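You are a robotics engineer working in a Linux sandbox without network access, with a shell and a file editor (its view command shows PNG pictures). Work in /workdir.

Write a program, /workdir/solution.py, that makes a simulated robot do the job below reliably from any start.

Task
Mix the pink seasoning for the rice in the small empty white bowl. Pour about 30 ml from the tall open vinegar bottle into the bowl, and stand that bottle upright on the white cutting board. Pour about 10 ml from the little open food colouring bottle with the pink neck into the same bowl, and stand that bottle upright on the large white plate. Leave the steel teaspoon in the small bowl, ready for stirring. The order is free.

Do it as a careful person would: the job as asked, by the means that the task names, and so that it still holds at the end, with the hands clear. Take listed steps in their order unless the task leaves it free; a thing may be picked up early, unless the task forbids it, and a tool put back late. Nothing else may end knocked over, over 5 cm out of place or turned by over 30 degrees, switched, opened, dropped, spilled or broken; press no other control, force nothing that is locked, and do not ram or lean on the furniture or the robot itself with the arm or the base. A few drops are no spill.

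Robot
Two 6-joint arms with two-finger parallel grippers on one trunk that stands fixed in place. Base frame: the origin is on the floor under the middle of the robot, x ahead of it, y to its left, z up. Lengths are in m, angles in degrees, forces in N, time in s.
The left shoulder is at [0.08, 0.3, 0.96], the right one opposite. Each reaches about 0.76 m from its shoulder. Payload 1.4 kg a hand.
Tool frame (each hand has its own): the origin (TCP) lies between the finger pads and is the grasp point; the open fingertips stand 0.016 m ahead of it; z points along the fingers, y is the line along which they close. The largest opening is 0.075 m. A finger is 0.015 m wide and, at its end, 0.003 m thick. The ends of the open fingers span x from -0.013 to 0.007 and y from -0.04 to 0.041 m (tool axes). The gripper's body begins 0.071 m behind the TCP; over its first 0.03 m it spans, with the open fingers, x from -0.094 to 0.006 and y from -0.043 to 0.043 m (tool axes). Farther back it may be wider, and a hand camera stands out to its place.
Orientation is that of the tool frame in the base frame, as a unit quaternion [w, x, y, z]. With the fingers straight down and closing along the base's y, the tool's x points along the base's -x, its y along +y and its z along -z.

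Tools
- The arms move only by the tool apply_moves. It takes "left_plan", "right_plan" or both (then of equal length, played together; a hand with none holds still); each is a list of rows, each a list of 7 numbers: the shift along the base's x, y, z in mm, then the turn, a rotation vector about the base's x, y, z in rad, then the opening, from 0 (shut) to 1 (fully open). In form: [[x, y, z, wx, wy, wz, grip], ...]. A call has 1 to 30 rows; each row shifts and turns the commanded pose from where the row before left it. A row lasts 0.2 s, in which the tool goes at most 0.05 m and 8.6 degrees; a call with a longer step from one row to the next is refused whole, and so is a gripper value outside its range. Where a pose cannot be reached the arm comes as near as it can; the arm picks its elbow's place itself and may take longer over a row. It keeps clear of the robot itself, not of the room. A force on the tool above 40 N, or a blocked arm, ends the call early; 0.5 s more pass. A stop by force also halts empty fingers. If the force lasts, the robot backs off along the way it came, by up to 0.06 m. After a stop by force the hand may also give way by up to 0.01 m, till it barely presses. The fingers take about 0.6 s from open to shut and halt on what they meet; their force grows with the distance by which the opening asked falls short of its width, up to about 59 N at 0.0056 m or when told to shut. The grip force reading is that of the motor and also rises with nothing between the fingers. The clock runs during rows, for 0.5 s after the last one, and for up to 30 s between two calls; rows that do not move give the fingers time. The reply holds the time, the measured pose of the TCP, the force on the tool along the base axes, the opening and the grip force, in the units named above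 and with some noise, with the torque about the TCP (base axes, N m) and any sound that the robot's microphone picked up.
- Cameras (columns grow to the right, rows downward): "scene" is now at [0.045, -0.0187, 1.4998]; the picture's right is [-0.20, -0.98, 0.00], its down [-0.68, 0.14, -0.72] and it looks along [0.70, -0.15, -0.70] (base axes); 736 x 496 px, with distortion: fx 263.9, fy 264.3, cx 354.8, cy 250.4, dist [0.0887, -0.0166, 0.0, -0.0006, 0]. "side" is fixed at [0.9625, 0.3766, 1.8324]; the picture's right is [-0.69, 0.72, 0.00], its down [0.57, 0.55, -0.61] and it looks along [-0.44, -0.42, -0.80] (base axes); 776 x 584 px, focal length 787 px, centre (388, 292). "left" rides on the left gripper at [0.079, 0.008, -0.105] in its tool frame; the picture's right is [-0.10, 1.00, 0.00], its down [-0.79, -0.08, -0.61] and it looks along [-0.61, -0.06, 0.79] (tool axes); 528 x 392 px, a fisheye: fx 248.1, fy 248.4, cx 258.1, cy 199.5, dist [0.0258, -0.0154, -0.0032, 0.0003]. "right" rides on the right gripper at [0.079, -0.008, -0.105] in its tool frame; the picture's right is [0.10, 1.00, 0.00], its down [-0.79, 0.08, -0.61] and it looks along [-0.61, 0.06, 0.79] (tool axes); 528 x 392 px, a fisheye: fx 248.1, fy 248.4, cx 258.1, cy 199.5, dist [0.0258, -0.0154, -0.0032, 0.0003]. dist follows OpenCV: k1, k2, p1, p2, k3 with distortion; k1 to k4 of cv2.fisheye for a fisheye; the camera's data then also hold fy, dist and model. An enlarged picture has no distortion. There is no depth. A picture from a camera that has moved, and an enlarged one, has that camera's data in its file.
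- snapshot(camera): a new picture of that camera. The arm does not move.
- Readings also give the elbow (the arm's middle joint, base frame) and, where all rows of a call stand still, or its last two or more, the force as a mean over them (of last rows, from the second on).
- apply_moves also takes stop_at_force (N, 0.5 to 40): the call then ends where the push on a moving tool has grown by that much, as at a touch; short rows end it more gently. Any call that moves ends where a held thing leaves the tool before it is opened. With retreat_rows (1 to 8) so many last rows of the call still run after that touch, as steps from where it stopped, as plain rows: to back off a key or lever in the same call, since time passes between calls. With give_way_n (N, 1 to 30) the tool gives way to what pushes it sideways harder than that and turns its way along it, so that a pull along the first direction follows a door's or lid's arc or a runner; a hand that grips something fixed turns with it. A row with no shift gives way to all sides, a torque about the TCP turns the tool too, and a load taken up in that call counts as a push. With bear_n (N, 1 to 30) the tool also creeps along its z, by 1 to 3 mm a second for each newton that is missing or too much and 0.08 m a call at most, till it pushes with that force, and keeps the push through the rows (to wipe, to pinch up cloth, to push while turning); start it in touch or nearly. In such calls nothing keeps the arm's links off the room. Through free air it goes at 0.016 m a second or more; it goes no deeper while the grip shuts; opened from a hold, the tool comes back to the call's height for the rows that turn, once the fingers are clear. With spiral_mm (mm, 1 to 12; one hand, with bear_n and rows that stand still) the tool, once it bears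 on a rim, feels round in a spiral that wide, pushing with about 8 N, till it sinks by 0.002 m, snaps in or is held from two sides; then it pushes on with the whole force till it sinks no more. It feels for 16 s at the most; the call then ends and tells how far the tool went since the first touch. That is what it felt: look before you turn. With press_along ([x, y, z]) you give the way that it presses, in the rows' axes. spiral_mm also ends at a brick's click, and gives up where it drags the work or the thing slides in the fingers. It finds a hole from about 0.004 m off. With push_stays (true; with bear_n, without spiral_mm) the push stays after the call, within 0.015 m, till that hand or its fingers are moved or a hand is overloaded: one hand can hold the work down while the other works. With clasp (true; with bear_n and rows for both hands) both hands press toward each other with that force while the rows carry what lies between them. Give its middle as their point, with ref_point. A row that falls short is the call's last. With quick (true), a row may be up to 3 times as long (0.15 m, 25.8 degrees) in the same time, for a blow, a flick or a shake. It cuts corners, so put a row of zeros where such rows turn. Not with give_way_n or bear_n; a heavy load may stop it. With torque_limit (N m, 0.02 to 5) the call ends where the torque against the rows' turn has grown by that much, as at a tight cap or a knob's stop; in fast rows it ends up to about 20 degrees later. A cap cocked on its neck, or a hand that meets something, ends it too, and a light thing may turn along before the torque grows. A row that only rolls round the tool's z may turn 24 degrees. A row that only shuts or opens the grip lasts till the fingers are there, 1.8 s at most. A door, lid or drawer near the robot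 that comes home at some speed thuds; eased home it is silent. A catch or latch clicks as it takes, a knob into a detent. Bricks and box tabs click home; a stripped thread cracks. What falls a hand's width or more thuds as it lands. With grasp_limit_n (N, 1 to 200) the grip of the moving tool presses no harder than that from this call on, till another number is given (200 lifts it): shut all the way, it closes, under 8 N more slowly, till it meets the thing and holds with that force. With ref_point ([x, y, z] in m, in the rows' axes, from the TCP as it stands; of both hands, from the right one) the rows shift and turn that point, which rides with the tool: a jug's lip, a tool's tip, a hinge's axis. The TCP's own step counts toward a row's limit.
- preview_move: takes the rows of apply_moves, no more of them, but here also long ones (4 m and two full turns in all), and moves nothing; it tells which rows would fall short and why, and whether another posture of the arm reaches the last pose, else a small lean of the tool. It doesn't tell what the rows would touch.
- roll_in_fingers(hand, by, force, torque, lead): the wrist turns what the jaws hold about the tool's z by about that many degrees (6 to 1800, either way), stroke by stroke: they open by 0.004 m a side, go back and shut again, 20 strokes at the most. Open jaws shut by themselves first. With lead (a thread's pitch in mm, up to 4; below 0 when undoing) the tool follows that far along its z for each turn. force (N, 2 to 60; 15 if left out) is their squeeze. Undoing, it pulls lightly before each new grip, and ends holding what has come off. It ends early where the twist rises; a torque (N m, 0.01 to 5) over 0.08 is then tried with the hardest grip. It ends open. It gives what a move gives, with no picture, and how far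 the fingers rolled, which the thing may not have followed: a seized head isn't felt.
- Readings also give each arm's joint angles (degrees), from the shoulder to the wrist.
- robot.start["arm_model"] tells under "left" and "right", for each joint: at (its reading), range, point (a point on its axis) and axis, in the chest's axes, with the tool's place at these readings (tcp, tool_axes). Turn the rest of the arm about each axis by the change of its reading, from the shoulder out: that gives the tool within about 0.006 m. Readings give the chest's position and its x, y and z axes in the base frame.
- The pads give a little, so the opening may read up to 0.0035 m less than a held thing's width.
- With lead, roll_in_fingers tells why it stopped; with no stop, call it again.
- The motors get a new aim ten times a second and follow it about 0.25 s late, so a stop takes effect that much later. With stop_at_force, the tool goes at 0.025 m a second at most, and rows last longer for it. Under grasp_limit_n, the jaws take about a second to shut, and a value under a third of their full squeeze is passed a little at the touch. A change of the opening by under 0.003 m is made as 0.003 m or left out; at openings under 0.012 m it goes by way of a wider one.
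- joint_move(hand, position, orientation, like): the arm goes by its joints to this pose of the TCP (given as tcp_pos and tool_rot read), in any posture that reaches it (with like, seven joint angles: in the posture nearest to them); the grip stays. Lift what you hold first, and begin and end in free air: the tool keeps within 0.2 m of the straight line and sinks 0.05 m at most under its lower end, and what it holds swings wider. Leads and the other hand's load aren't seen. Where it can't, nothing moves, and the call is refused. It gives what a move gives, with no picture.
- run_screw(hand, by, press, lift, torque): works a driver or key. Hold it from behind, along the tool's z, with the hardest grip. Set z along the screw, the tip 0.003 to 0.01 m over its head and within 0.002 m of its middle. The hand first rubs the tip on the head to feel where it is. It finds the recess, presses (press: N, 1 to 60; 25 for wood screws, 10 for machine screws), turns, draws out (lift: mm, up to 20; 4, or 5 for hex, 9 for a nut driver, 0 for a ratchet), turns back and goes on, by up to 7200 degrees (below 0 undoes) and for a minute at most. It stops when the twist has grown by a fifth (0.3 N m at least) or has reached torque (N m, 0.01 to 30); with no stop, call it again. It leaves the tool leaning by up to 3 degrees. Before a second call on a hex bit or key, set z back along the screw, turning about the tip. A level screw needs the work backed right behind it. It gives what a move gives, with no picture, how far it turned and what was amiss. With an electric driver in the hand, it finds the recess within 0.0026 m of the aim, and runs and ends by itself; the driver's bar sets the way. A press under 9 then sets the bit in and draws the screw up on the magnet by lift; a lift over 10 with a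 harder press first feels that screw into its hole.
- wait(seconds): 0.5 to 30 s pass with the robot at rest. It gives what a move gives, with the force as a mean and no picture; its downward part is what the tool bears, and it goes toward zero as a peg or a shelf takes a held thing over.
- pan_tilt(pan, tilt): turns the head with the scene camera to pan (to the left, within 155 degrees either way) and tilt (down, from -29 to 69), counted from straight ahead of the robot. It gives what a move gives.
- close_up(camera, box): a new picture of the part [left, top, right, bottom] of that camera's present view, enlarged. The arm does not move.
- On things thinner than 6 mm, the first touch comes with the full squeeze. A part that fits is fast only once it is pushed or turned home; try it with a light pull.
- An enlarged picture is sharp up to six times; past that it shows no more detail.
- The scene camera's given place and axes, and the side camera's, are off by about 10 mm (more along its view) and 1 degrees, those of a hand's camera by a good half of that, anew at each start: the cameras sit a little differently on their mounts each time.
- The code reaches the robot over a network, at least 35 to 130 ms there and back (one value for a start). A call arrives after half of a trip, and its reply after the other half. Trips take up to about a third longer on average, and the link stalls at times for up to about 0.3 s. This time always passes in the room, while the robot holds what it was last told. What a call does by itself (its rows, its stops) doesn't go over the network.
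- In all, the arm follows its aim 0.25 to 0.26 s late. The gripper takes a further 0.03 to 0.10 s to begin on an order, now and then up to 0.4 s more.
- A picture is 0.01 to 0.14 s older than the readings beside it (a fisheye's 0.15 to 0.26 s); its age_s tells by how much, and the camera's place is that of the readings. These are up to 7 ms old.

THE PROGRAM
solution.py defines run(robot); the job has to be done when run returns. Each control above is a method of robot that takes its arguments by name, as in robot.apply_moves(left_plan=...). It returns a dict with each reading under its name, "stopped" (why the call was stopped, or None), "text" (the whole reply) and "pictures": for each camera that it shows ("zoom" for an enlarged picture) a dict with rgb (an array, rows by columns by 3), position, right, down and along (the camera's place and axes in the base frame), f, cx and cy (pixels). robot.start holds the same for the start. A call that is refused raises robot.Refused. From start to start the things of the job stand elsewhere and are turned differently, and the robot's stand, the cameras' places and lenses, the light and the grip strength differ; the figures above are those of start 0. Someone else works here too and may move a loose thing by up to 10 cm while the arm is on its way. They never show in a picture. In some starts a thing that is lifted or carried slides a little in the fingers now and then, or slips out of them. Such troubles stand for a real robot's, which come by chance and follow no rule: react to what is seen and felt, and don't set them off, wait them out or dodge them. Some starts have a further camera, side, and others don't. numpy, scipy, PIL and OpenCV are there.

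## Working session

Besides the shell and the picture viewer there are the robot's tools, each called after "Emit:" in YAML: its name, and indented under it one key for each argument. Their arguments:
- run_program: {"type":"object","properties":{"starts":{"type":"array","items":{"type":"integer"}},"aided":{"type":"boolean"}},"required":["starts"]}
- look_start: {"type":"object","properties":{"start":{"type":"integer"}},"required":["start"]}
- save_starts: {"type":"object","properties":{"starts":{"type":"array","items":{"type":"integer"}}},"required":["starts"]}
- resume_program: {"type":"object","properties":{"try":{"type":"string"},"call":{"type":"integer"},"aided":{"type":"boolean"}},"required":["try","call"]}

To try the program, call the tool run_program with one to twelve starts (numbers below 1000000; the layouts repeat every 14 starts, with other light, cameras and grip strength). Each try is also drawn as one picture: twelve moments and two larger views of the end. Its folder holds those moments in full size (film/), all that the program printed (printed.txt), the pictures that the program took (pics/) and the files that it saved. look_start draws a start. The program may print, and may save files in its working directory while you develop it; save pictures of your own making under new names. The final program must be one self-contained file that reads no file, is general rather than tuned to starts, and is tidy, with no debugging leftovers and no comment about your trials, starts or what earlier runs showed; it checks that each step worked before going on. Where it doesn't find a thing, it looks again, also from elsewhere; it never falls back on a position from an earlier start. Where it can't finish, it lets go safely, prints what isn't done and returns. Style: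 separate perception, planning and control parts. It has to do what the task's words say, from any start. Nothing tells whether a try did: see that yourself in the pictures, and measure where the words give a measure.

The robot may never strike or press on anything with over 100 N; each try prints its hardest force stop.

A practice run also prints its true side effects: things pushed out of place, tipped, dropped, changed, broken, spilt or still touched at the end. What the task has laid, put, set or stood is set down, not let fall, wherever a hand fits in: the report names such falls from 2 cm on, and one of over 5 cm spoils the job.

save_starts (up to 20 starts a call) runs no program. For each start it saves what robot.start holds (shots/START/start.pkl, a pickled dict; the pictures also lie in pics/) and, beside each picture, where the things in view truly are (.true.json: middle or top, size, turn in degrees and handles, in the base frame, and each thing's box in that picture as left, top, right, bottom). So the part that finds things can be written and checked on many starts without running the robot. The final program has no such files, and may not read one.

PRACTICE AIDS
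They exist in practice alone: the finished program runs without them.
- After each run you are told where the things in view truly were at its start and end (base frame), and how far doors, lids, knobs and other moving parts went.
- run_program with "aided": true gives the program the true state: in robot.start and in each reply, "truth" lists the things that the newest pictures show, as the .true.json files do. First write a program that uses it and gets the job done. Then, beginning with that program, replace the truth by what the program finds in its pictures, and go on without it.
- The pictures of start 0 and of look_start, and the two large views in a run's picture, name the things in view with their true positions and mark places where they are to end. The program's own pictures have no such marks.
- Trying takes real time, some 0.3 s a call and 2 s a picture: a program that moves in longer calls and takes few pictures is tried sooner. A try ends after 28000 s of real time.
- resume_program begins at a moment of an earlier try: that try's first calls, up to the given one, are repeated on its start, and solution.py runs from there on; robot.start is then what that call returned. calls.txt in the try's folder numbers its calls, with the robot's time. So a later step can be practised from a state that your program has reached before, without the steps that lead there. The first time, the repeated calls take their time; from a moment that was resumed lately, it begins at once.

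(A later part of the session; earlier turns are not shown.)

```bash
cd /workdir; ls; ls dev dev/parts runs; wc -l dev/parts/* dev/ds.py; cat dev/parts/00_head.py dev/parts/10_geometry.py dev/parts/20_perception.py
```

```text
dev
pics
runs
shots
solution.py
start0
view
dev:
__pycache__
build.py
cal.py
ds.py
ed.py
ex.py
fake.py
geo.py
k0.py
k1.py
k2.py
k3.py
k4.py
lib.py
mont.py
p1.py
p2.py
p3.py
parts
show.py
sol.py
stiff.py
summ.py
t1.py
t2.py
t3.py
v1.py
v2.py

dev/parts:
00_head.py
10_geometry.py
20_perception.py
30_planning.py
40_control.py

runs:
002_start2
003_start3
004_start3
005_start2
005_start3
006_start2
007_start3
008_start3
009_start3
010_start3
011_start3
   77 dev/parts/00_head.py
  122 dev/parts/10_geometry.py
   70 dev/parts/20_perception.py
  313 dev/parts/30_planning.py
  143 dev/parts/40_control.py
   89 dev/ds.py
  814 total
"""Mix the pink rice seasoning: dose two bottles into the bowl, put them away, add the spoon.

Parts: the things, geometry, perception, planning, control and the job itself.
Lengths are in m, angles in degrees, volumes in ml. Poses are 4x4 matrices, and most functions
take whole stacks of them.
"""
from dataclasses import dataclass

import cv2
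import numpy as np
from numpy.linalg import inv, norm
from scipy.ndimage import gaussian_filter1d, map_coordinates
from scipy.optimize import least_squares
from scipy.spatial.transform import Rotation


class Setback(Exception):
    """A step did not work; the job looks again and repeats it."""


class GiveUp(Exception):
    """The job cannot be finished."""


# ======================================================================================
# The things
# ======================================================================================

COUNTER = 0.900
BOARD_SIZE, BOARD_TOP = np.array([0.234, 0.350]), 0.011
PLATE_RADIUS, PLATE_RIM, PLATE_FLAT, PLATE_TOP = 0.100, 0.019, 0.058, 0.006
BOWL_RADIUS, BOWL_RIM, BOWL_FLOOR = 0.0583, 0.059, 0.008
SPOON_LENGTH = 0.140


@dataclass(frozen=True)
class Bottle:
    name: str
    radius: float
    height: float
    mouth: float          # radius of the lip
    ring: tuple           # radius and height of the coloured neck ring
    stripes: tuple        # heights of the label's two stripes
    weight: float         # N
    squeeze: float        # N
    grips: tuple          # TCP beyond the axis, TCP above the foot, pitch of the tool, cost
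    dose: float
    yield_per_degree: float
    goal: str


COLOURING = Bottle(
    "colouring", radius=0.016, height=0.086, mouth=0.009, ring=(0.0105, 0.072), stripes=(0.020, 0.046),
    weight=0.8, squeeze=40, dose=10.0, yield_per_degree=2.0, goal="plate",
    grips=((-0.003, 0.046, 33, 0), (-0.003, 0.044, 38, 0), (-0.004, 0.051, 29, 0.3), (-0.004, 0.057, 30, 1)))
VINEGAR = Bottle(
    "vinegar", radius=0.029, height=0.198, mouth=0.013, ring=(0.0148, 0.180), stripes=(0.036, 0.100),
    weight=4.5, squeeze=200, dose=30.0, yield_per_degree=16.0, goal="board",
    grips=((0.005, 0.100, 15, 0), (0.005, 0.096, 23, 0), (0.005, 0.108, 8, 0.5)))

# What a thing takes up, as upright rings in its own frame: x, height, ring radius, thickness.
BULK = {
    "vinegar": [(0, z, 0, t) for z, t in ((0.015, 0.032), (0.04, 0.031), (0.065, 0.031),
                                          (0.09, 0.031), (0.115, 0.030), (0.14, 0.024),
                                          (0.165, 0.018), (0.186, 0.018))],
    "colouring": [(0, z, 0, t) for z, t in ((0.009, 0.018), (0.03, 0.018), (0.05, 0.017),
                                            (0.068, 0.013), (0.079, 0.011))],
    "bowl": [(0, z, r, 0.005) for r, z in ((0.056, 0.057), (0.054, 0.047), (0.051, 0.036),
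                                           (0.047, 0.025), (0.040, 0.015), (0.030, 0.007))],
    "plate": [(0, 0.015, 0.096, 0.005), (0, 0.010, 0.084, 0.006), (0, 0.005, 0.071, 0.006)],
    "spoon": [(0.012, 0.002, 0, 0.012), (0.031, 0.002, 0, 0.013)]
             + [(x, 0.007, 0, 0.007) for x in (0.055, 0.075, 0.095, 0.115, 0.133)],
    "yellow cap": [(0, 0.008, 0.008, 0.010)],
    "pink cap": [(0, 0.008, 0.004, 0.010)],
}


# ======================================================================================
# Geometry
# ======================================================================================

X, Y, Z = range(3)
HANDS = ("left", "right")
SHOULDER = {"left": np.array([0.06, 0.3, 0.96]), "right": np.array([0.06, -0.3, 0.96])}
UPPER_ARM, FOREARM, WRIST, FLANGE = 0.264, (0.245, 0.060), 0.074, (0.044, 0.0, 0.1663)
JOINT_MIN = np.array([-140, -88, 2, -88, -88, -118])
JOINT_MAX = np.array([140, 118, 175, 88, 88, 118])
OPENING = 0.075


def shift(x=0.0, y=0.0, z=0.0):
    offset = np.stack(np.broadcast_arrays(x, y, z), -1)
    pose = np.tile(np.eye(4), offset.shape[:-1] + (1, 1))
    pose[..., :3, 3] = offset
    return pose


def turn(axis, degrees):
    angle = np.radians(degrees)
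    i, j = (axis + 1) % 3, (axis + 2) % 3
    pose = np.tile(np.eye(4), np.shape(angle) + (1, 1))
    pose[..., i, i] = pose[..., j, j] = np.cos(angle)
    pose[..., j, i], pose[..., i, j] = np.sin(angle), -np.sin(angle)
    return pose


LEVEL_TOOL = turn(Y, 90)  # fingers along +x, camera below


def place(pose):
    return pose[..., :3, 3]


def carry(pose, points):
    """The points of a frame, in the frame that its pose is given in."""
    return points @ np.swapaxes(pose[..., :3, :3], -1, -2) + pose[..., None, :3, 3]


def heading(vector):
    return np.degrees(np.arctan2(vector[..., 1], vector[..., 0]))


def tilt(pose):
    return np.degrees(np.arccos(np.clip(pose[..., 2, 2], -1, 1)))


def apart(a, b):
    """Distance of two poses over the counter."""
    return norm(place(a)[..., :2] - place(b)[..., :2], axis=-1)


def step_between(a, b):
    """Shift and rotation vector (rad) that lead from pose a to pose b."""
    return place(b) - place(a), Rotation.from_matrix(b[:3, :3] @ a[:3, :3].T).as_rotvec()


def stepped(pose, move, spin):
    result = shift(*move) @ pose
    result[:3, :3] = Rotation.from_rotvec(spin).as_matrix() @ pose[:3, :3]
    return result


def circle(radius, z, degrees):
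    angle = np.radians(degrees)
    return np.stack(np.broadcast_arrays(radius * np.cos(angle), radius * np.sin(angle), z), -1)


def grid(*axes):
    """All combinations of the given values, one flat array for each axis."""
    return [values.ravel() for values in np.meshgrid(*axes, indexing="ij")]


def links(hand, joints):
    """Poses of the forearm, the wrist and the tool."""
    q = np.moveaxis(joints, -1, 0)
    forearm = (shift(*SHOULDER[hand]) @ turn(Z, q[0]) @ shift(0.02) @ turn(Y, q[1])
               @ shift(z=UPPER_ARM) @ turn(Y, q[2] - 90))
    wrist = forearm @ shift(FOREARM[0], 0, FOREARM[1]) @ turn(Y, q[3]) @ shift(WRIST)
    return forearm, wrist, wrist @ turn(Z, q[4]) @ turn(X, q[5]) @ LEVEL_TOOL @ shift(*FLANGE)


def joints_for(hand, tool):
    """Joint angles for a tool pose, and the room left to the limits (degrees, or half mm)."""
    wrist = place(tool @ inv(shift(*FLANGE))) - SHOULDER[hand]
    yaw = heading(wrist)
    local = turn(Z, -yaw) @ tool @ LEVEL_TOOL.T
    pitch = np.arctan2(-local[..., 2, 0], local[..., 0, 0])
    swing = np.arcsin(np.clip(local[..., 1, 0], -1, 1))
    roll = np.arctan2(-local[..., 1, 2], local[..., 1, 1])
    out = norm(wrist[..., :2], axis=-1) - 0.02 - WRIST * np.cos(pitch)
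    up = wrist[..., 2] + WRIST * np.sin(pitch)
    span, forearm = np.hypot(out, up), np.hypot(*FOREARM)
    cosine = (span ** 2 + UPPER_ARM ** 2 - forearm ** 2) / (2 * span * UPPER_ARM)
    rise = np.arctan2(up, out) + np.arccos(np.clip(cosine, -1, 1))
    dip = (np.arctan2(FOREARM[1], FOREARM[0])
           - np.arctan2(up - UPPER_ARM * np.sin(rise), out - UPPER_ARM * np.cos(rise)))
    joints = np.stack([yaw, *np.degrees([np.pi / 2 - rise, dip + rise, pitch - dip, swing, roll])], -1)
    room = np.minimum(joints - JOINT_MIN, JOINT_MAX - joints).min(-1)
    return joints, np.minimum(room, (UPPER_ARM + forearm - span) * 500)


def hand_balls(opening):
    """Balls (x, y, z, radius) in the tool frame that cover the gripper and its camera."""
    finger = ((0, 0.011, 0.005), (-0.003, 0, 0.007), (-0.002, -0.015, 0.008), (-0.018, -0.015, 0.008),
              (-0.004, -0.032, 0.011), (-0.033, -0.03, 0.008), (-0.006, -0.052, 0.015),
              (-0.03, -0.052, 0.013), (-0.055, -0.05, 0.011), (-0.082, -0.055, 0.009))
    return np.array([(x, side * (opening / 2 + 0.8 * r), z, r) for side in (1, -1) for x, z, r in finger]
                    + [(x, y, -0.076, 0.015) for x in (-0.083, -0.057, -0.031, -0.005)
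                       for y in (-0.032, 0, 0.032)]
                    + [(-0.044, 0, z, 0.034) for z in (-0.105, -0.14, -0.175)]
                    + [(x, 0, -0.12, 0.011) for x in (0, 0.02, 0.04, 0.06)]
                    + [(0.087, 0, -0.116, 0.021)])


FINGER_EDGE = np.array([(-0.005, 0, 0.016), (-0.049, 0, -0.031), (-0.093, 0, -0.051)])
WRIST_BALLS = np.array([(0, 0, 0.055, 0.042), (-0.04, 0, 0.01, 0.04), (-WRIST, 0, 0, 0.045)])
FOREARM_BALLS = np.array([(FOREARM[0] * t, 0, FOREARM[1] * t, 0.045) for t in (0, 0.2, 0.4, 0.6, 0.8)])


# ======================================================================================
# Perception
# ======================================================================================

class View:
    """A picture with its camera: lens data, and the camera's pose (x right, y down, z ahead)."""

    def __init__(self, picture, pose=None):
        self.picture = picture
        self.rgb = np.asarray(picture["rgb"], np.float32)
        self.focal = np.array([picture["f"], picture.get("fy", picture["f"])], float)
        self.centre = np.array([picture["cx"], picture["cy"]], float)
        self.pose = self.given_pose(picture) if pose is None else pose

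    @staticmethod
    def given_pose(picture):
        pose = shift(*picture["position"])
        axes = np.array([picture["right"], picture["down"], picture["along"]], float)
        pose[:3, :3] = Rotation.from_matrix(axes.T).as_matrix()
        return pose

    def pixels(self, points):
        local = (points - place(self.pose)) @ self.pose[:3, :3]
        aside, ahead = local[..., :2], local[..., 2:]
        k = self.picture.get("dist")
        if self.picture.get("model") == "fisheye":
            out = np.maximum(norm(aside, axis=-1, keepdims=True), 1e-9)
            angle = np.arctan2(out, ahead)
            flat = aside / out * angle * np.polyval([*k[::-1], 1], angle ** 2)
        else:
            flat = aside / np.maximum(ahead, 1e-3)
            if k is not None:
                flat = flat * np.polyval([k[4], k[1], k[0], 1], (flat ** 2).sum(-1, keepdims=True))
        return flat * self.focal + self.centre

    def on_level(self, pixels, z):
        """Where the rays of an undistorted picture's pixels meet the level z."""
        flat = (pixels - self.centre) / self.focal
        rays = np.concatenate([flat, np.ones_like(flat[..., :1])], -1) @ self.pose[:3, :3].T
        return place(self.pose) + rays * (z - self.pose[2, 3]) / rays[..., 2:]

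    def sample(self, image, points):
        """The values of an image of this view at the given points of the room."""
        pixels = self.pixels(points)
        return map_coordinates(image, (pixels[..., 1], pixels[..., 0]), order=1, mode="nearest")

    def box_round(self, points):
        """The box round these points, cut to the picture."""
        pixels = self.pixels(points).reshape(-1, 2)
        size = np.array(self.rgb.shape[1::-1])
        low = np.clip(pixels.min(0), 0, size - 24)
        return [int(value) for value in (*low, *np.clip(pixels.max(0), low + 24, size))]


def joined(views, focal=900.0):
    """One picture from enlarged parts of the same camera's view."""
    corners = np.array([(np.array([(0, 0), view.rgb.shape[1::-1]]) - view.centre) / view.focal for view in views])
    low, high = corners[:, 0].min(0) * focal, corners[:, 1].max(0) * focal
    size = tuple(int(value) for value in high - low)
    total = np.zeros((*size[::-1], 4), np.float32)
    for view in views:
        scale = focal / view.focal
        matrix = np.c_[np.diag(scale), -low - view.centre * scale]
        inside = np.pad(np.ones(np.subtract(view.rgb.shape[:2], 2), np.float32), 1)
        weight = cv2.distanceTransform(inside.astype(np.uint8), cv2.DIST_L1, 3)[..., None]
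        total += cv2.warpAffine(np.concatenate([view.rgb * weight, weight], -1), matrix, size)
    rgb = total[..., :3] / np.maximum(total[..., 3:], 1e-3)
    return View({"rgb": rgb, "f": focal, "cx": -low[0], "cy": -low[1]}, views[0].pose)
```

```bash
cd /workdir; cat dev/parts/30_planning.py
```

```text
# ======================================================================================
# Planning
# ======================================================================================

HEADINGS = np.arange(-180, 180, 7.5)
APPROACH_SLOPE = 32          # the hand comes down on a bottle this steeply
STATIONS = (0.13, 0.06, 0.0)  # where it stops and looks on the way in
HOVER = 0.03                 # a held bottle starts and ends its travel this high
POUR_REST, POUR_START, POUR_END = 60, 72, 94
EXTRA_CARRY = 2.0            # cost of standing a bottle down and taking it up once more
SPOON_GRIP, SPOON_WIDTH, SPOON_HOVER = 0.095, 0.010, 0.06


@dataclass
class Load:
    """A thing in the hand, with its pose in the tool frame."""
    name: str
    hold: np.ndarray
    width: float
    cost: float = 0.0

    @property
    def opening(self):
        """How far the fingers open to take or leave it."""
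        return min(self.width + 0.028, OPENING)

    def tool_for(self, pose):
        return pose @ inv(self.hold)


@dataclass
class Pour:
    """A way to tip a bottle about its lip. Its fields may be arrays of candidates."""
    bottle: Bottle
    bowl: np.ndarray
    toward: float   # heading of the mouth
    twist: float    # 0 with the hand on top of the bottle
    above: float    # height of the lip over the rim
    dx: float       # the lip's offset from the middle of the bowl
    dy: float

    def lip(self):
        return (shift(*place(self.bowl)) @ shift(self.dx, self.dy) @ turn(Z, self.toward)
                @ shift(-0.004, 0, BOWL_RIM + self.above))

    def pose(self, angle):
        lift = self.bottle.height * np.maximum(np.cos(np.radians(angle)) - 0.17, 0)
        return (self.lip() @ shift(z=lift) @ turn(Y, angle)
                @ shift(-self.bottle.mouth, 0, -self.bottle.height) @ turn(Z, self.twist))


def bottle_loads(bottle):
    return [Load(bottle.name, inv(shift(beyond, 0, height) @ turn(Y, pitch) @ LEVEL_TOOL),
                 2 * bottle.radius, cost) for beyond, height, pitch, cost in bottle.grips]


def stand_off(stand, distance):
    """The frame of a standing bottle, drawn back along the way that the hand comes in."""
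    slope = np.radians(APPROACH_SLOPE)
    return stand @ shift(-np.cos(slope) * distance, 0, np.sin(slope) * distance)


def park_pose(hand):
    outward = turn(Z, 60 if hand == "left" else -60)
    return shift(*SHOULDER[hand]) @ outward @ shift(0.38, 0, 0.22) @ turn(Y, 12) @ LEVEL_TOOL


def on_board(board, points, margin):
    local = carry(inv(board), points)
    return (np.abs(local[..., :2]) < BOARD_SIZE / 2 - margin).all(-1)


def cheapest(cost):
    index = np.unravel_index(np.argmin(cost), cost.shape)
    return cost[index], index


class Planner:
    """Chooses poses and routes for one hand among the things, whose poses it is given."""

    def __init__(self, hand, things, eye):
        self.hand, self.things, self.eye = hand, things, eye

    def without(self, *names):
        return Planner(self.hand, {k: v for k, v in self.things.items() if k not in names}, self.eye)

    # ---- costs ----

    def arm_balls(self, joints, opening):
        parts = (FOREARM_BALLS, WRIST_BALLS, hand_balls(opening))
        centres = [carry(pose, balls[:, :3]) for pose, balls in zip(links(self.hand, joints), parts)]
        return np.concatenate(centres, -2), np.concatenate(parts)[:, 3]

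    def gap_to_things(self, centres, radii):
        x, y, z = np.moveaxis(centres.astype(np.float32), -1, 0)
        gap = np.full(x.shape, np.inf, np.float32)
        for name in self.things.keys() & BULK.keys():
            for along, height, ring, thickness in BULK[name]:
                cx, cy, cz = place(self.things[name] @ shift(along, 0, height)).tolist()
                out = np.sqrt((x - cx) ** 2 + (y - cy) ** 2) - ring
                np.minimum(gap, np.sqrt(out ** 2 + (z - cz) ** 2) - thickness, out=gap)
        return (gap - radii).min(-1)

    def gap_to_counter(self, centres, radii):
        ground = COUNTER + BOARD_TOP * on_board(self.things["board"], centres, -0.02)
        return (centres[..., 2] - ground - radii).min(-1)

    @staticmethod
    def load_balls(load, tools):
        balls = np.array([(x, 0, z, thickness) for x, z, _, thickness in BULK[load.name]])
        return carry(tools @ load.hold, balls[:, :3]), balls[:, 3]

    @staticmethod
    def tightness(gap, scale, least=0.0):
        return np.where(gap > least, 3 * np.exp(-np.maximum(gap, 0) / scale), np.inf)

    def cost(self, tools, opening, load=None, low_tips=False):
        """Cost of ways (..., step, 4, 4): it grows near obstacles and joint limits."""
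        joints, room = joints_for(self.hand, tools)
        cost = self.tightness(room.min(-1), 7, least=2)
        able = np.isfinite(cost)
        if able.any():
            centres, radii = self.arm_balls(joints[able], opening)
            gap = self.gap_to_things(centres, radii)
            if load:
                gap = np.minimum(gap, self.gap_to_things(*self.load_balls(load, tools[able])))
            solid = radii > (0.0085 if low_tips else 0)
            under = self.gap_to_counter(centres[..., solid, :], radii[solid])
            cost[able] += (self.tightness(gap.min(-1), 0.012, least=0.002)
                           + self.tightness(under.min(-1), 0.006))
        return cost

    # ---- bottles ----

    def stands(self, load, spots):
        """Poses (spot, heading) in which the hand takes or leaves a bottle, and their costs."""
        stands = shift(*np.transpose(spots))[:, None] @ turn(Z, HEADINGS)
        free = self.without(load.name)
        way_in = stand_off(stands[..., None, :, :], np.array([0, 0.03, 0.06, 0.095, STATIONS[0]]))
        way_up = shift(z=HOVER) @ stands[..., None, :, :]
        cost = free.cost(load.tool_for(np.concatenate([way_in, way_up], -3)), load.opening)
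        aslant = (HEADINGS - heading(spots - SHOULDER[self.hand])[:, None] + 180) % 360 - 180
        return stands, cost + 0.3 * (aslant / 60) ** 2

    def pick(self, load):
        stands, cost = self.stands(load, place(self.things[load.name])[None])
        cost, index = cheapest(cost)
        return cost + load.cost, stands[index]

    def goal_spots(self, bottle):
        """Spots on the bottle's board or plate, and what each costs for being near the edge."""
        if bottle.goal == "board":
            x, y = grid(np.arange(-0.07, 0.071, 0.014), np.arange(-0.1, 0.101, 0.025))
            spare, top = BOARD_SIZE[0] / 2 - np.abs(x) - bottle.radius, BOARD_TOP
        else:
            x, y = grid(*[np.arange(-0.024, 0.025, 0.008)] * 2)
            spare, top = PLATE_FLAT - np.hypot(x, y) - bottle.radius, PLATE_TOP
        spots = carry(self.things[bottle.goal], np.stack([x, y, top + 0 * x], -1))
        return spots[spare > 0.015], self.tightness(spare[spare > 0.015], 0.012)

    def put(self, bottle, load):
        spots, edge = self.goal_spots(bottle)
        stands, cost = self.stands(load, spots)
        crowd = self.without(bottle.name, bottle.goal).gap_to_things(spots[:, None], bottle.radius)
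        cost, index = cheapest(cost + (edge + self.tightness(crowd, 0.012, least=0.015))[:, None])
        return cost, stands[index]

    def put_for(self, other, bottle, load):
        """A free spot on the counter from which the other hand can take the bottle on."""
        x, y = grid(np.arange(0.43, 0.65, 0.03), np.arange(-0.2, 0.3, 0.03))
        spots = np.stack([x, y, COUNTER + 0 * x], -1)
        gap = self.without(bottle.name).gap_to_things(spots[:, None] + [0, 0, 0.01], bottle.radius)
        free = (gap > 0.025) & ~on_board(self.things["board"], spots, -bottle.radius - 0.025)
        for name, radius in (("plate", PLATE_RADIUS), ("bowl", BOWL_RADIUS)):
            free &= apart(shift(x, y), self.things[name]) > radius + bottle.radius + 0.025
        if not free.any():
            return np.inf, None
        stands, cost = self.stands(load, spots[free])
        onward = other.stands(bottle_loads(bottle)[0], spots[free])[1].min(-1)
        cost, index = cheapest(cost + onward[:, None])
        return cost, stands[index]

    def pour(self, bottle, load):
        """A pour that keeps the hand off the bowl and the stream, and the pool in sight."""
        toward, twist, above, nearer = grid(HEADINGS, np.arange(-70, 71, 10),
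                                            (0.03, 0.038, 0.046, 0.056), (0, 0.015))
        dx, dy, _ = circle(nearer, 0, heading(SHOULDER[self.hand] - place(self.things["bowl"]))).T
        choices = toward, twist, above, dx, dy
        pours = Pour(bottle, self.things["bowl"], *(values[:, None] for values in choices))
        tools = load.tool_for(pours.pose(np.array([POUR_REST, POUR_START, 80, 88, POUR_END])))
        cost = self.without(load.name).cost(tools, load.width, load)
        able = np.flatnonzero(np.isfinite(cost))
        cost[able] += self.tightness(self.gap_to_stream(bottle, load, twist[able]), 0.004, least=0.006)
        cost[able] += self.pool_hidden(tools[able, 0], load) ** 2
        cost += 40 * (above - 0.03) + 50 * nearer + (twist / 70) ** 4
        cost, index = cheapest(cost)
        return cost, Pour(bottle, self.things["bowl"], *(values[index] for values in choices))

    @staticmethod
    def gap_to_stream(bottle, load, twist):
        """How far beside the stream the edge of the lower finger passes the bottle's mouth."""
        edge = carry(inv(load.hold), FINGER_EDGE)
        beyond_axis = np.interp(bottle.height, edge[:, 2], edge[:, 0])
        angle = np.radians(np.abs(twist))
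        return bottle.radius * np.cos(angle) - beyond_axis * np.sin(angle)

    def rest(self, pour, load):
        """Where the bottle waits between pours: tipped back, with the pool in full view."""
        dx, dy, up = grid(*[np.arange(-0.06, 0.061, 0.015)] * 2, (0, 0.02, 0.04))
        rests = shift(dx, dy, up) @ pour.pose(POUR_REST)
        halfway = shift(dx / 2, dy / 2, up / 2) @ pour.pose((POUR_REST + POUR_START) / 2)
        tools = load.tool_for(np.stack([rests, halfway], 1))
        cost = self.without(load.name).cost(tools, load.width, load)
        cost += 6 * self.pool_hidden(tools[:, 0], load) + 200 * (dx ** 2 + dy ** 2 + up ** 2)
        return rests[cheapest(cost)[1]]

    def pool_hidden(self, tools, load):
        """The part of the pool's edge that arm and bottle hide from the scene camera."""
        arm = self.arm_balls(joints_for(self.hand, tools)[0], load.width)
        held = self.load_balls(load, tools)
        centres, radii = np.concatenate([arm[0], held[0]], -2), np.concatenate([arm[1], held[1]])
        bowl = place(self.things["bowl"])
        sights = bowl + circle(0.038, 0.017, heading(bowl - self.eye) + np.arange(-110, 111, 10)) - self.eye
        offsets = centres - self.eye
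        along = offsets @ (sights / norm(sights, axis=-1, keepdims=True)).T
        aside = (offsets ** 2).sum(-1, keepdims=True) - along ** 2
        return (aside < (radii[:, None] + 0.004) ** 2).any(-2).mean(-1)

    # ---- spoon ----

    def lay(self, load):
        """The spoon's pose in the bowl: scoop on the floor, handle just over the rim."""
        toward, slope, roll = grid(HEADINGS, (40, 45, 50), np.arange(-40, 41, 10))
        poses = (shift(*place(self.things["bowl"])) @ turn(Z, toward) @ shift(-0.014, 0, BOWL_FLOOR + 0.004)
                 @ turn(Y, -slope) @ turn(X, roll) @ shift(z=-0.008))
        tools = load.tool_for(shift(z=np.array([0, 0.03, SPOON_HOVER])) @ poses[:, None])
        cost = self.without("spoon").cost(tools, 0.02) + (slope - 40) * 0.04 + (roll / 40) ** 2
        cost, index = cheapest(cost)
        return cost, poses[index]

    def take_spoon(self):
        """A grip on the handle, fingertips on the counter, with which the spoon can be laid."""
        best = np.inf, None
        for toward, pitch in zip(*grid((0, 180), np.arange(46, 111, 8))):
            lean = np.array([-12, -6, 0, 6, 12])
            grips = (shift(SPOON_GRIP) @ turn(X, lean) @ turn(Z, toward) @ turn(Y, pitch) @ LEVEL_TOOL
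                     @ shift(z=-0.016))
            tools = shift(z=np.array([0, 0.03, SPOON_HOVER])) @ (self.things["spoon"] @ grips)[:, None]
            cost = self.without("spoon").cost(tools, SPOON_WIDTH + 0.028, low_tips=True)
            cost, index = cheapest(cost + (lean / 10) ** 2 + ((pitch - 80) / 50) ** 2)
            if cost < best[0]:
                load = Load("spoon", inv(grips[index]), SPOON_WIDTH)
                best = min(best, (cost + self.lay(load)[0], load), key=lambda option: option[0])
        return best

    # ---- travel ----

    def route(self, start, goal, opening, load=None, most_tilt=180):
        """Joint angles from start to goal, by way of poses above them and nearer the shoulder."""
        up, back = grid((0, 0.04, 0.08, 0.13, 0.19), (0, 0.08, 0.16))
        ends, vias = [], []
        for end in (start, goal):
            inward = circle(-back, up, heading(place(end) - SHOULDER[self.hand]))
            joints, room = joints_for(self.hand, shift(*inward.T) @ end)
            ends.append(joints[0])
            vias.append(joints[room > min(room[0], 3) - 1e-6])
        first, second = grid(range(len(vias[0])), range(len(vias[1])))
        corners = np.stack(np.broadcast_arrays(ends[0], vias[0][first], vias[1][second], ends[1]), 1)
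        legs = [corners[:, [k]] + (corners[:, [k + 1]] - corners[:, [k]]) * np.linspace(0, 1, count)[:, None]
                for k, count in enumerate((6, 24, 6))]
        joints = np.concatenate(legs, 1)
        free = self.without(load.name) if load else self
        centres, radii = free.arm_balls(joints, opening)
        tools = links(self.hand, joints)[2]
        gap = np.minimum(free.gap_to_things(centres, radii), free.gap_to_counter(centres, radii))
        cost = np.abs(np.diff(corners, axis=1)).max(-1).sum(-1) / 100
        if load:
            held = self.load_balls(load, tools)
            gap = np.minimum(gap, np.minimum(free.gap_to_things(*held), free.gap_to_counter(*held)))
            cost += np.maximum(tilt(tools @ load.hold).max(-1) - most_tilt, 0) * 0.1
        least = min(gap[0, 0], gap[0, -1], 0.008) - 0.004
        cost += 3 * self.tightness(gap.min(-1), 0.015, least) + 6 * np.exp(-np.maximum(gap, 0) / 0.02).mean(-1)
        cost, index = cheapest(cost)
        if not np.isfinite(cost):
            raise Setback(f"no free way for the {self.hand} arm")
        return corners[index]


@dataclass
class Errand:
    """One grip on a bottle: which hand takes it, how, and whether that hand is to pour."""
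    cost: float
    hand: str
    load: Load
    stand: np.ndarray
    pours: bool


def plan_errand(planners, bottle, to_pour):
    """The next grip on a bottle. Where one hand cannot do all, it passes the bottle on."""
    options = []
    for hand, planner in planners.items():
        for load in bottle_loads(bottle):
            rest = min(planner.put(bottle, load)[0], 2 * EXTRA_CARRY if to_pour else np.inf)
            rest += planner.pour(bottle, load)[0] if to_pour else 0
            options.append((hand, load, *planner.pick(load), rest))
    errands = []
    for hand, load, cost, stand, rest in options:
        passed_on = 2 * EXTRA_CARRY + min(option[-1] for option in options if option[0] != hand)
        errands.append(Errand(cost + min(rest, passed_on), hand, load, stand, to_pour and rest <= passed_on))
    return min(errands, key=lambda errand: errand.cost)
```

```bash
cd /workdir; cat dev/parts/40_control.py dev/ds.py
```

```text
# ======================================================================================
# Control
# ======================================================================================

ROW_TIME, ROW_SHIFT, ROW_TURN, MOST_ROWS = 0.2, 0.047, np.radians(8.0), 30
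JOINT_STIFFNESS = np.array([80, 80, 80, 12, 12, 12])  # N m / rad
BRISK, STEADY, GENTLE = (0.20, 36), (0.13, 24), (0.05, 10)  # m/s and degrees/s


class Link:
    """The robot's controls, and its latest readings."""

    def __init__(self, robot):
        self.robot, self.readings = robot, dict(robot.start)

    def call(self, name, **arguments):
        try:
            reply = getattr(self.robot, name)(**arguments)
        except self.robot.Refused as refusal:
            raise Setback(f"{name} was refused: {refusal}") from refusal
        self.readings.update(reply)
        return reply

    def wait(self, seconds):
        self.call("wait", seconds=seconds)

    def snapshot(self, camera):
        return self.call("snapshot", camera=camera)["pictures"][camera]

    def close_up(self, camera, box):
        return self.call("close_up", camera=camera, box=box)["pictures"]["zoom"]


def paced(way, pace):
    """One pose for each row along way(t), t from 0 to 1, starting and ending softly."""
    t = np.linspace(0, 1, 61)
    poses = way(t)
    steps = [step_between(a, b) for a, b in zip(poses, poses[1:])]
    seconds = np.cumsum([0] + [max(norm(move) / pace[0], np.degrees(norm(spin)) / pace[1], 1e-6)
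                               for move, spin in steps])
    ramp = min(0.6, seconds[-1])
    rows = int(np.ceil((seconds[-1] + ramp) / ROW_TIME))
    middle = (np.arange(rows) + 0.5) / rows * (seconds[-1] + ramp)
    done = np.cumsum(np.minimum(np.minimum(middle, middle[::-1]) / ramp, 1))
    return way(np.interp(done / done[-1] * seconds[-1], seconds, t))


def straight(start, goal):
    move, spin = step_between(start, goal)
    return lambda t: np.array([stepped(start, move * part, spin * part) for part in t])


class Arm:
    """Moves one hand. It makes up for the sag of the soft joints and for a skewed wrist reading."""

    def __init__(self, link, hand):
        self.link, self.hand = link, hand
        self.skew = np.eye(4)  # the true tool frame in the one that is read
        self.aim = self.command = self.reading()
        self.grip = min(self.width() / OPENING, 1.0)
        self.load, self.weight = None, 0.0

    def reading(self):
        w, x, y, z = self.link.readings[f"{self.hand}_tool_rot"]
        pose = shift(*self.link.readings[f"{self.hand}_tcp_pos"])
        pose[:3, :3] = Rotation.from_quat([x, y, z, w]).as_matrix()
        return pose

    def pose(self):
        return self.reading() @ self.skew

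    def width(self):
        return self.link.readings[f"{self.hand}_width"]

    def learn_upright(self, up):
        """Takes in which way is truly up, as seen in the tool frame."""
        believed = self.pose()[2, :3]
        change = stepped(np.eye(4), np.zeros(3), np.cross(up, believed))
        self.skew, self.aim = self.skew @ change, self.aim @ change

    def commands(self, poses, weights):
        """What to ask of the arm so that it comes to these poses under the load's weight."""
        poses = poses @ inv(self.skew)
        if not np.any(weights):
            return poses
        joints = joints_for(self.hand, poses)[0]
        nudged = links(self.hand, joints[:, None] + 0.01 * np.eye(7, 6))[2]
        levers = (nudged[:, :6, 2, 3] - nudged[:, 6:, 2, 3]) / np.radians(0.01)
        sag = np.degrees(levers * weights[:, None] / JOINT_STIFFNESS)
        return links(self.hand, joints + sag)[2] @ inv(nudged[:, 6]) @ poses

    def follow(self, poses, weight=None, **options):
        """Goes through the poses, one a row, while the weight borne changes to the one given."""
        weight = self.weight if weight is None else weight
        rows = []
        for command in self.commands(poses, np.linspace(self.weight, weight, len(poses) + 1)[1:]):
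            move, spin = step_between(self.command, command)
            parts = int(max(norm(move) / ROW_SHIFT, norm(spin) / ROW_TURN)) + 1
            rows += [[*(move * 1000 / parts).tolist(), *(spin / parts).tolist(), self.grip]] * parts
            self.command = command
        self.aim, self.weight = poses[-1], weight
        for first in range(0, len(rows), MOST_ROWS):
            plan = {f"{self.hand}_plan": rows[first:first + MOST_ROWS]}
            stopped = self.link.call("apply_moves", **plan, **options)["stopped"]
            if stopped:
                self.command, self.aim, self.weight = self.reading(), self.pose(), 0.0
                raise Setback(f"the {self.hand} arm stopped: {stopped}")

    def move(self, goal, pace=STEADY, **options):
        self.follow(paced(straight(self.aim, goal), pace), **options)

    def travel(self, corners, pace):
        def way(t):
            joints = [np.interp(t, np.linspace(0, 1, len(corners)), column) for column in corners.T]
            return links(self.hand, np.stack(joints, -1))[2]
        self.follow(paced(way, pace))

    def settle(self):
        """Takes out what friction leaves between the hand and its aim. For free air only."""
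        for _ in range(2):
            move, spin = step_between(self.aim, self.pose())
            if norm(move) < 0.003 and norm(spin) < np.radians(1):
                return
            self.command = stepped(self.command, 0.85 * move, 0.85 * spin)
            self.follow(np.array([self.aim] * 2))

    def set_fingers(self, width, **options):
        self.grip = float(np.clip(width / OPENING, 0, 1))
        self.follow(np.array([self.aim] * 2), **options)

    def bear(self, weight):
        self.follow(np.array([self.aim] * 4), weight=weight)

    def lower_to_touch(self, goal):
        """Sinks to the goal and on, until something holds the hand up. Tells whether it did."""
        self.move(shift(z=-0.004) @ goal, GENTLE)
        for _ in range(8):
            if self.pose()[2, 3] - self.aim[2, 3] > 0.011:
                return True
            self.follow(np.array([shift(z=-0.002) @ self.aim, shift(z=-0.004) @ self.aim]))
        return False


# ---- dataset run (truth in place of perception) ----
import pickle
NAMES={'vinegar':'rice vinegar bottle','colouring':'food colouring bottle','bowl':'small rice bowl','yellow cap':'vinegar cap','pink cap':'colouring cap'}
class DLink(Link):
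    def __init__(s,robot):
        super().__init__(robot); s.T={}; s.log=[]; s.note(robot.start); s.tag=''
    def note(s,r):
        for t in r.get('truth',[]): s.T[t['name']+('_top' if 'top' in t else '')]=t
    def call(s,name,**a):
        r=super().call(name,**a); s.note(r)
        if r['pictures']: s.log.append(dict(name=name,tag=s.tag,args=a,state={k:v for k,v in s.readings.items() if k not in('pictures','text','arm_model','truth')},T=dict(s.T),pics=r['pictures']))
        return r
def world(T):
    W={k:shift(*T[n]['centre'][:2],round(T[n]['foot_top_z'][0],3) if k in('vinegar','colouring') else .9) for k,n in NAMES.items() if n in T}
    W['plate']=shift(*T['serving plate_top']['top'][:2],.9)
    W['board']=shift(*T['board_top']['top'][:2],.9)@turn(Z,T['board_top']['yaw']+90)
    W['spoon']=shift(*T['teaspoon']['centre'][:2],.9)@turn(Z,T['teaspoon']['yaw']+180)@shift(-.07)
    return W
def run(robot):
    L=DLink(robot); np.set_printoptions(precision=4,suppress=True)
    try: ds(L)
    finally: pickle.dump(L.log,open('log.pkl','wb'))
def ds(L):
    A={h:Arm(L,h) for h in HANDS}
    for a in A.values(): a.move(shift(z=.13)@a.aim,BRISK); a.travel(joints_for(a.hand,np.array([a.aim,park_pose(a.hand)]))[0],BRISK)
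    L.call('pan_tilt',pan=0,tilt=48); L.tag='wide'; wide=View(L.snapshot('scene')); eye=place(wide.pose)
    def survey(tag):
        L.tag=tag
        for y0,y1 in((.52,-.02),(.02,-.52)): L.close_up('scene',wide.box_round(np.array([(.31,y0,.9),(.31,y1,.9),(.96,y0,.9),(.96,y1,.9),(.82,y1,1.12)])))
    survey('survey')
    def P(h): return Planner(h,world(L.T),eye)
    HV={}
    def hand(a,tag,B=None,pose=None):
        L.tag=tag
        if B is None: HV[a.hand]=v=View(L.snapshot(a.hand)); v.pose=inv(a.reading())@v.pose; return
        pts=carry(inv(a.pose())@pose,circle(B.radius+.035,np.array([[-.02],[B.height+.02]]),np.arange(0,360,30)).reshape(-1,3))
        box=HV[a.hand].box_round(pts)
        L.close_up(a.hand,box) if box[3]-box[1]<260 else L.snapshot(a.hand)
        L.log[-1]['guess']=inv(a.pose())@pose; L.log[-1]['B']=B.name
    for a in A.values():
        a.set_fingers(OPENING); hand(a,'cal0')
        box=HV[a.hand].box_round(np.array([(x,y,z) for x in(.03,-.03) for y in(-.065,.065) for z in(-.01,.03)]))
        L.tag='cal1'; L.close_up(a.hand,box); a.set_fingers(.03); L.wait(.5); L.tag='cal2'; L.close_up(a.hand,box)
    def err(a):
        m,s=step_between(a.aim,a.pose()); return np.r_[m*1000,np.degrees(s)].round(1)
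    def go(a,goal,op,load=None): a.travel(P(a.hand).route(a.aim,goal,op,load,65),STEADY if load else BRISK)
    def true(B):
        t=L.T[NAMES[B.name]]; return t['centre'],t['tilt'],t['foot_top_z'][0]
    for B in(COLOURING,VINEGAR):
        for k in range(4):
            e=plan_errand({h:P(h) for h in HANDS},B,True); a=A[e.hand]; ld=e.load; st=e.stand; print(B.name,e.hand,e.cost,e.pours)
            a.set_fingers(ld.opening); go(a,ld.tool_for(stand_off(st,.13)),ld.opening); ok=True
            for d in STATIONS:
                a.move(ld.tool_for(stand_off(st,d)),STEADY if d else GENTLE); print(' st',err(a)); a.settle(); print(' settled',err(a))
                if d==.13: survey('at '+B.name)
                hand(a,f'station{d}',B,st)
                if apart(world(L.T)[B.name],st)>.008: print('MOVED at',d,true(B)); ok=False; break
            if ok:
                a.set_fingers(0,grasp_limit_n=B.squeeze); L.wait(.5); print(' grip',a.width(),true(B)); hand(a,'held',B,a.pose()@ld.hold)
                try:
                    a.bear(B.weight); a.move(shift(z=HOVER)@a.aim,GENTLE); print(' lifted',err(a),a.width(),true(B)); a.settle(); hand(a,'lifted',B,a.pose()@ld.hold); print(' lifted',err(a),a.width(),true(B))
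                    c,pr=P(a.hand).pour(B,ld); rest=P(a.hand).rest(pr,ld)
                    go(a,ld.tool_for(rest),ld.width,ld); a.settle(); hand(a,'rest',B,rest); print(' rest',err(a),a.width(),true(B),place(rest@shift(z=B.height/2)))
                    break
                except Setback as x: print('SETBACK',x,a.width(),true(B)); hand(a,'slipped',B,a.pose()@ld.hold); a.set_fingers(ld.opening,grasp_limit_n=200)
            a.move(ld.tool_for(stand_off(st,.13))); go(a,park_pose(a.hand),ld.opening); survey('survey')
        L.tag='pool'; L.close_up('scene',wide.box_round(place(pr.bowl)+circle(.085,np.array([[0],[.06]]),np.arange(0,360,30))))
        c,st=P(a.hand).put(B,ld); go(a,ld.tool_for(shift(z=HOVER)@st),ld.width,ld); a.settle(); survey('over '+B.goal); hand(a,'hover',B,a.pose()@ld.hold); print(' hover',err(a),true(B),place(st))
        t=a.lower_to_touch(ld.tool_for(st)); print(' touch',t,err(a),true(B))
        a.follow(paced(straight(a.aim,shift(z=a.pose()[2,3]-a.aim[2,3]-.004)@a.aim),(.015,10)),weight=0); print(' unloaded',err(a),true(B))
        a.set_fingers(ld.opening,grasp_limit_n=200); hand(a,'released',B,st); print(' released',err(a),true(B))
        a.move(stand_off(st,.13)@inv(st)@a.aim); go(a,park_pose(a.hand),ld.opening)
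        survey('survey')
    for k in range(3):
        c,ld,h=min(((*P(h).take_spoon(),h) for h in HANDS),key=lambda o:o[0]); a=A[h]; sp=world(L.T)['spoon']; tool=ld.tool_for(sp); print('spoon',h,c)
        a.set_fingers(ld.opening); go(a,shift(z=SPOON_HOVER)@tool,ld.opening); a.settle(); survey('at spoon'); hand(a,'spoon hover'); L.log[-1]['guess']=inv(a.pose())@sp
        if apart(world(L.T)['spoon'],sp)>.008: print('MOVED spoon'); go(a,park_pose(h),ld.opening); continue
        a.move(shift(z=.02)@tool); a.settle(); t=a.lower_to_touch(tool); print(' touch',t,err(a),place(a.pose())-place(tool))
        a.set_fingers(0,grasp_limit_n=200); L.wait(.5); hand(a,'spoon held'); L.log[-1]['guess']=ld.hold; print(' grip',a.width(),L.T['teaspoon'])
        try:
            a.move(shift(z=SPOON_HOVER)@tool,GENTLE); hand(a,'spoon lifted'); L.log[-1]['guess']=ld.hold; print(' lifted',a.width(),L.T['teaspoon'])
            c,po=P(h).lay(ld); go(a,shift(z=SPOON_HOVER)@ld.tool_for(po),ld.width,ld); a.settle(); survey('over bowl'); hand(a,'spoon over'); L.log[-1]['guess']=ld.hold
            print(' over',L.T['teaspoon'],place(shift(z=SPOON_HOVER)@po@shift(.07,0,.007)))
            break
        except Setback as x: print('SETBACK',x,a.width(),L.T['teaspoon']); a.set_fingers(ld.opening); a.move(shift(z=.04)@a.aim); go(a,park_pose(h),ld.opening); survey('survey')
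    a.move(shift(z=.02)@ld.tool_for(po)); a.settle(); a.move(shift(z=-.003)@ld.tool_for(po),GENTLE); hand(a,'spoon down'); print(' down',err(a),L.T['teaspoon'])
    a.set_fingers(.024); hand(a,'spoon free'); print(' free',L.T['teaspoon']); a.move(shift(z=SPOON_HOVER)@a.aim,GENTLE); go(a,park_pose(h),.024); survey('end'); L.log[-1]['guess']=po
    L.tag='endbowl'; L.close_up('scene',wide.box_round(place(pr.bowl)+circle(.12,np.array([[0],[.08]]),np.arange(0,360,30)))); L.log[-1]['guess']=po
    print(L.T['teaspoon'],L.T['small rice bowl'])
```

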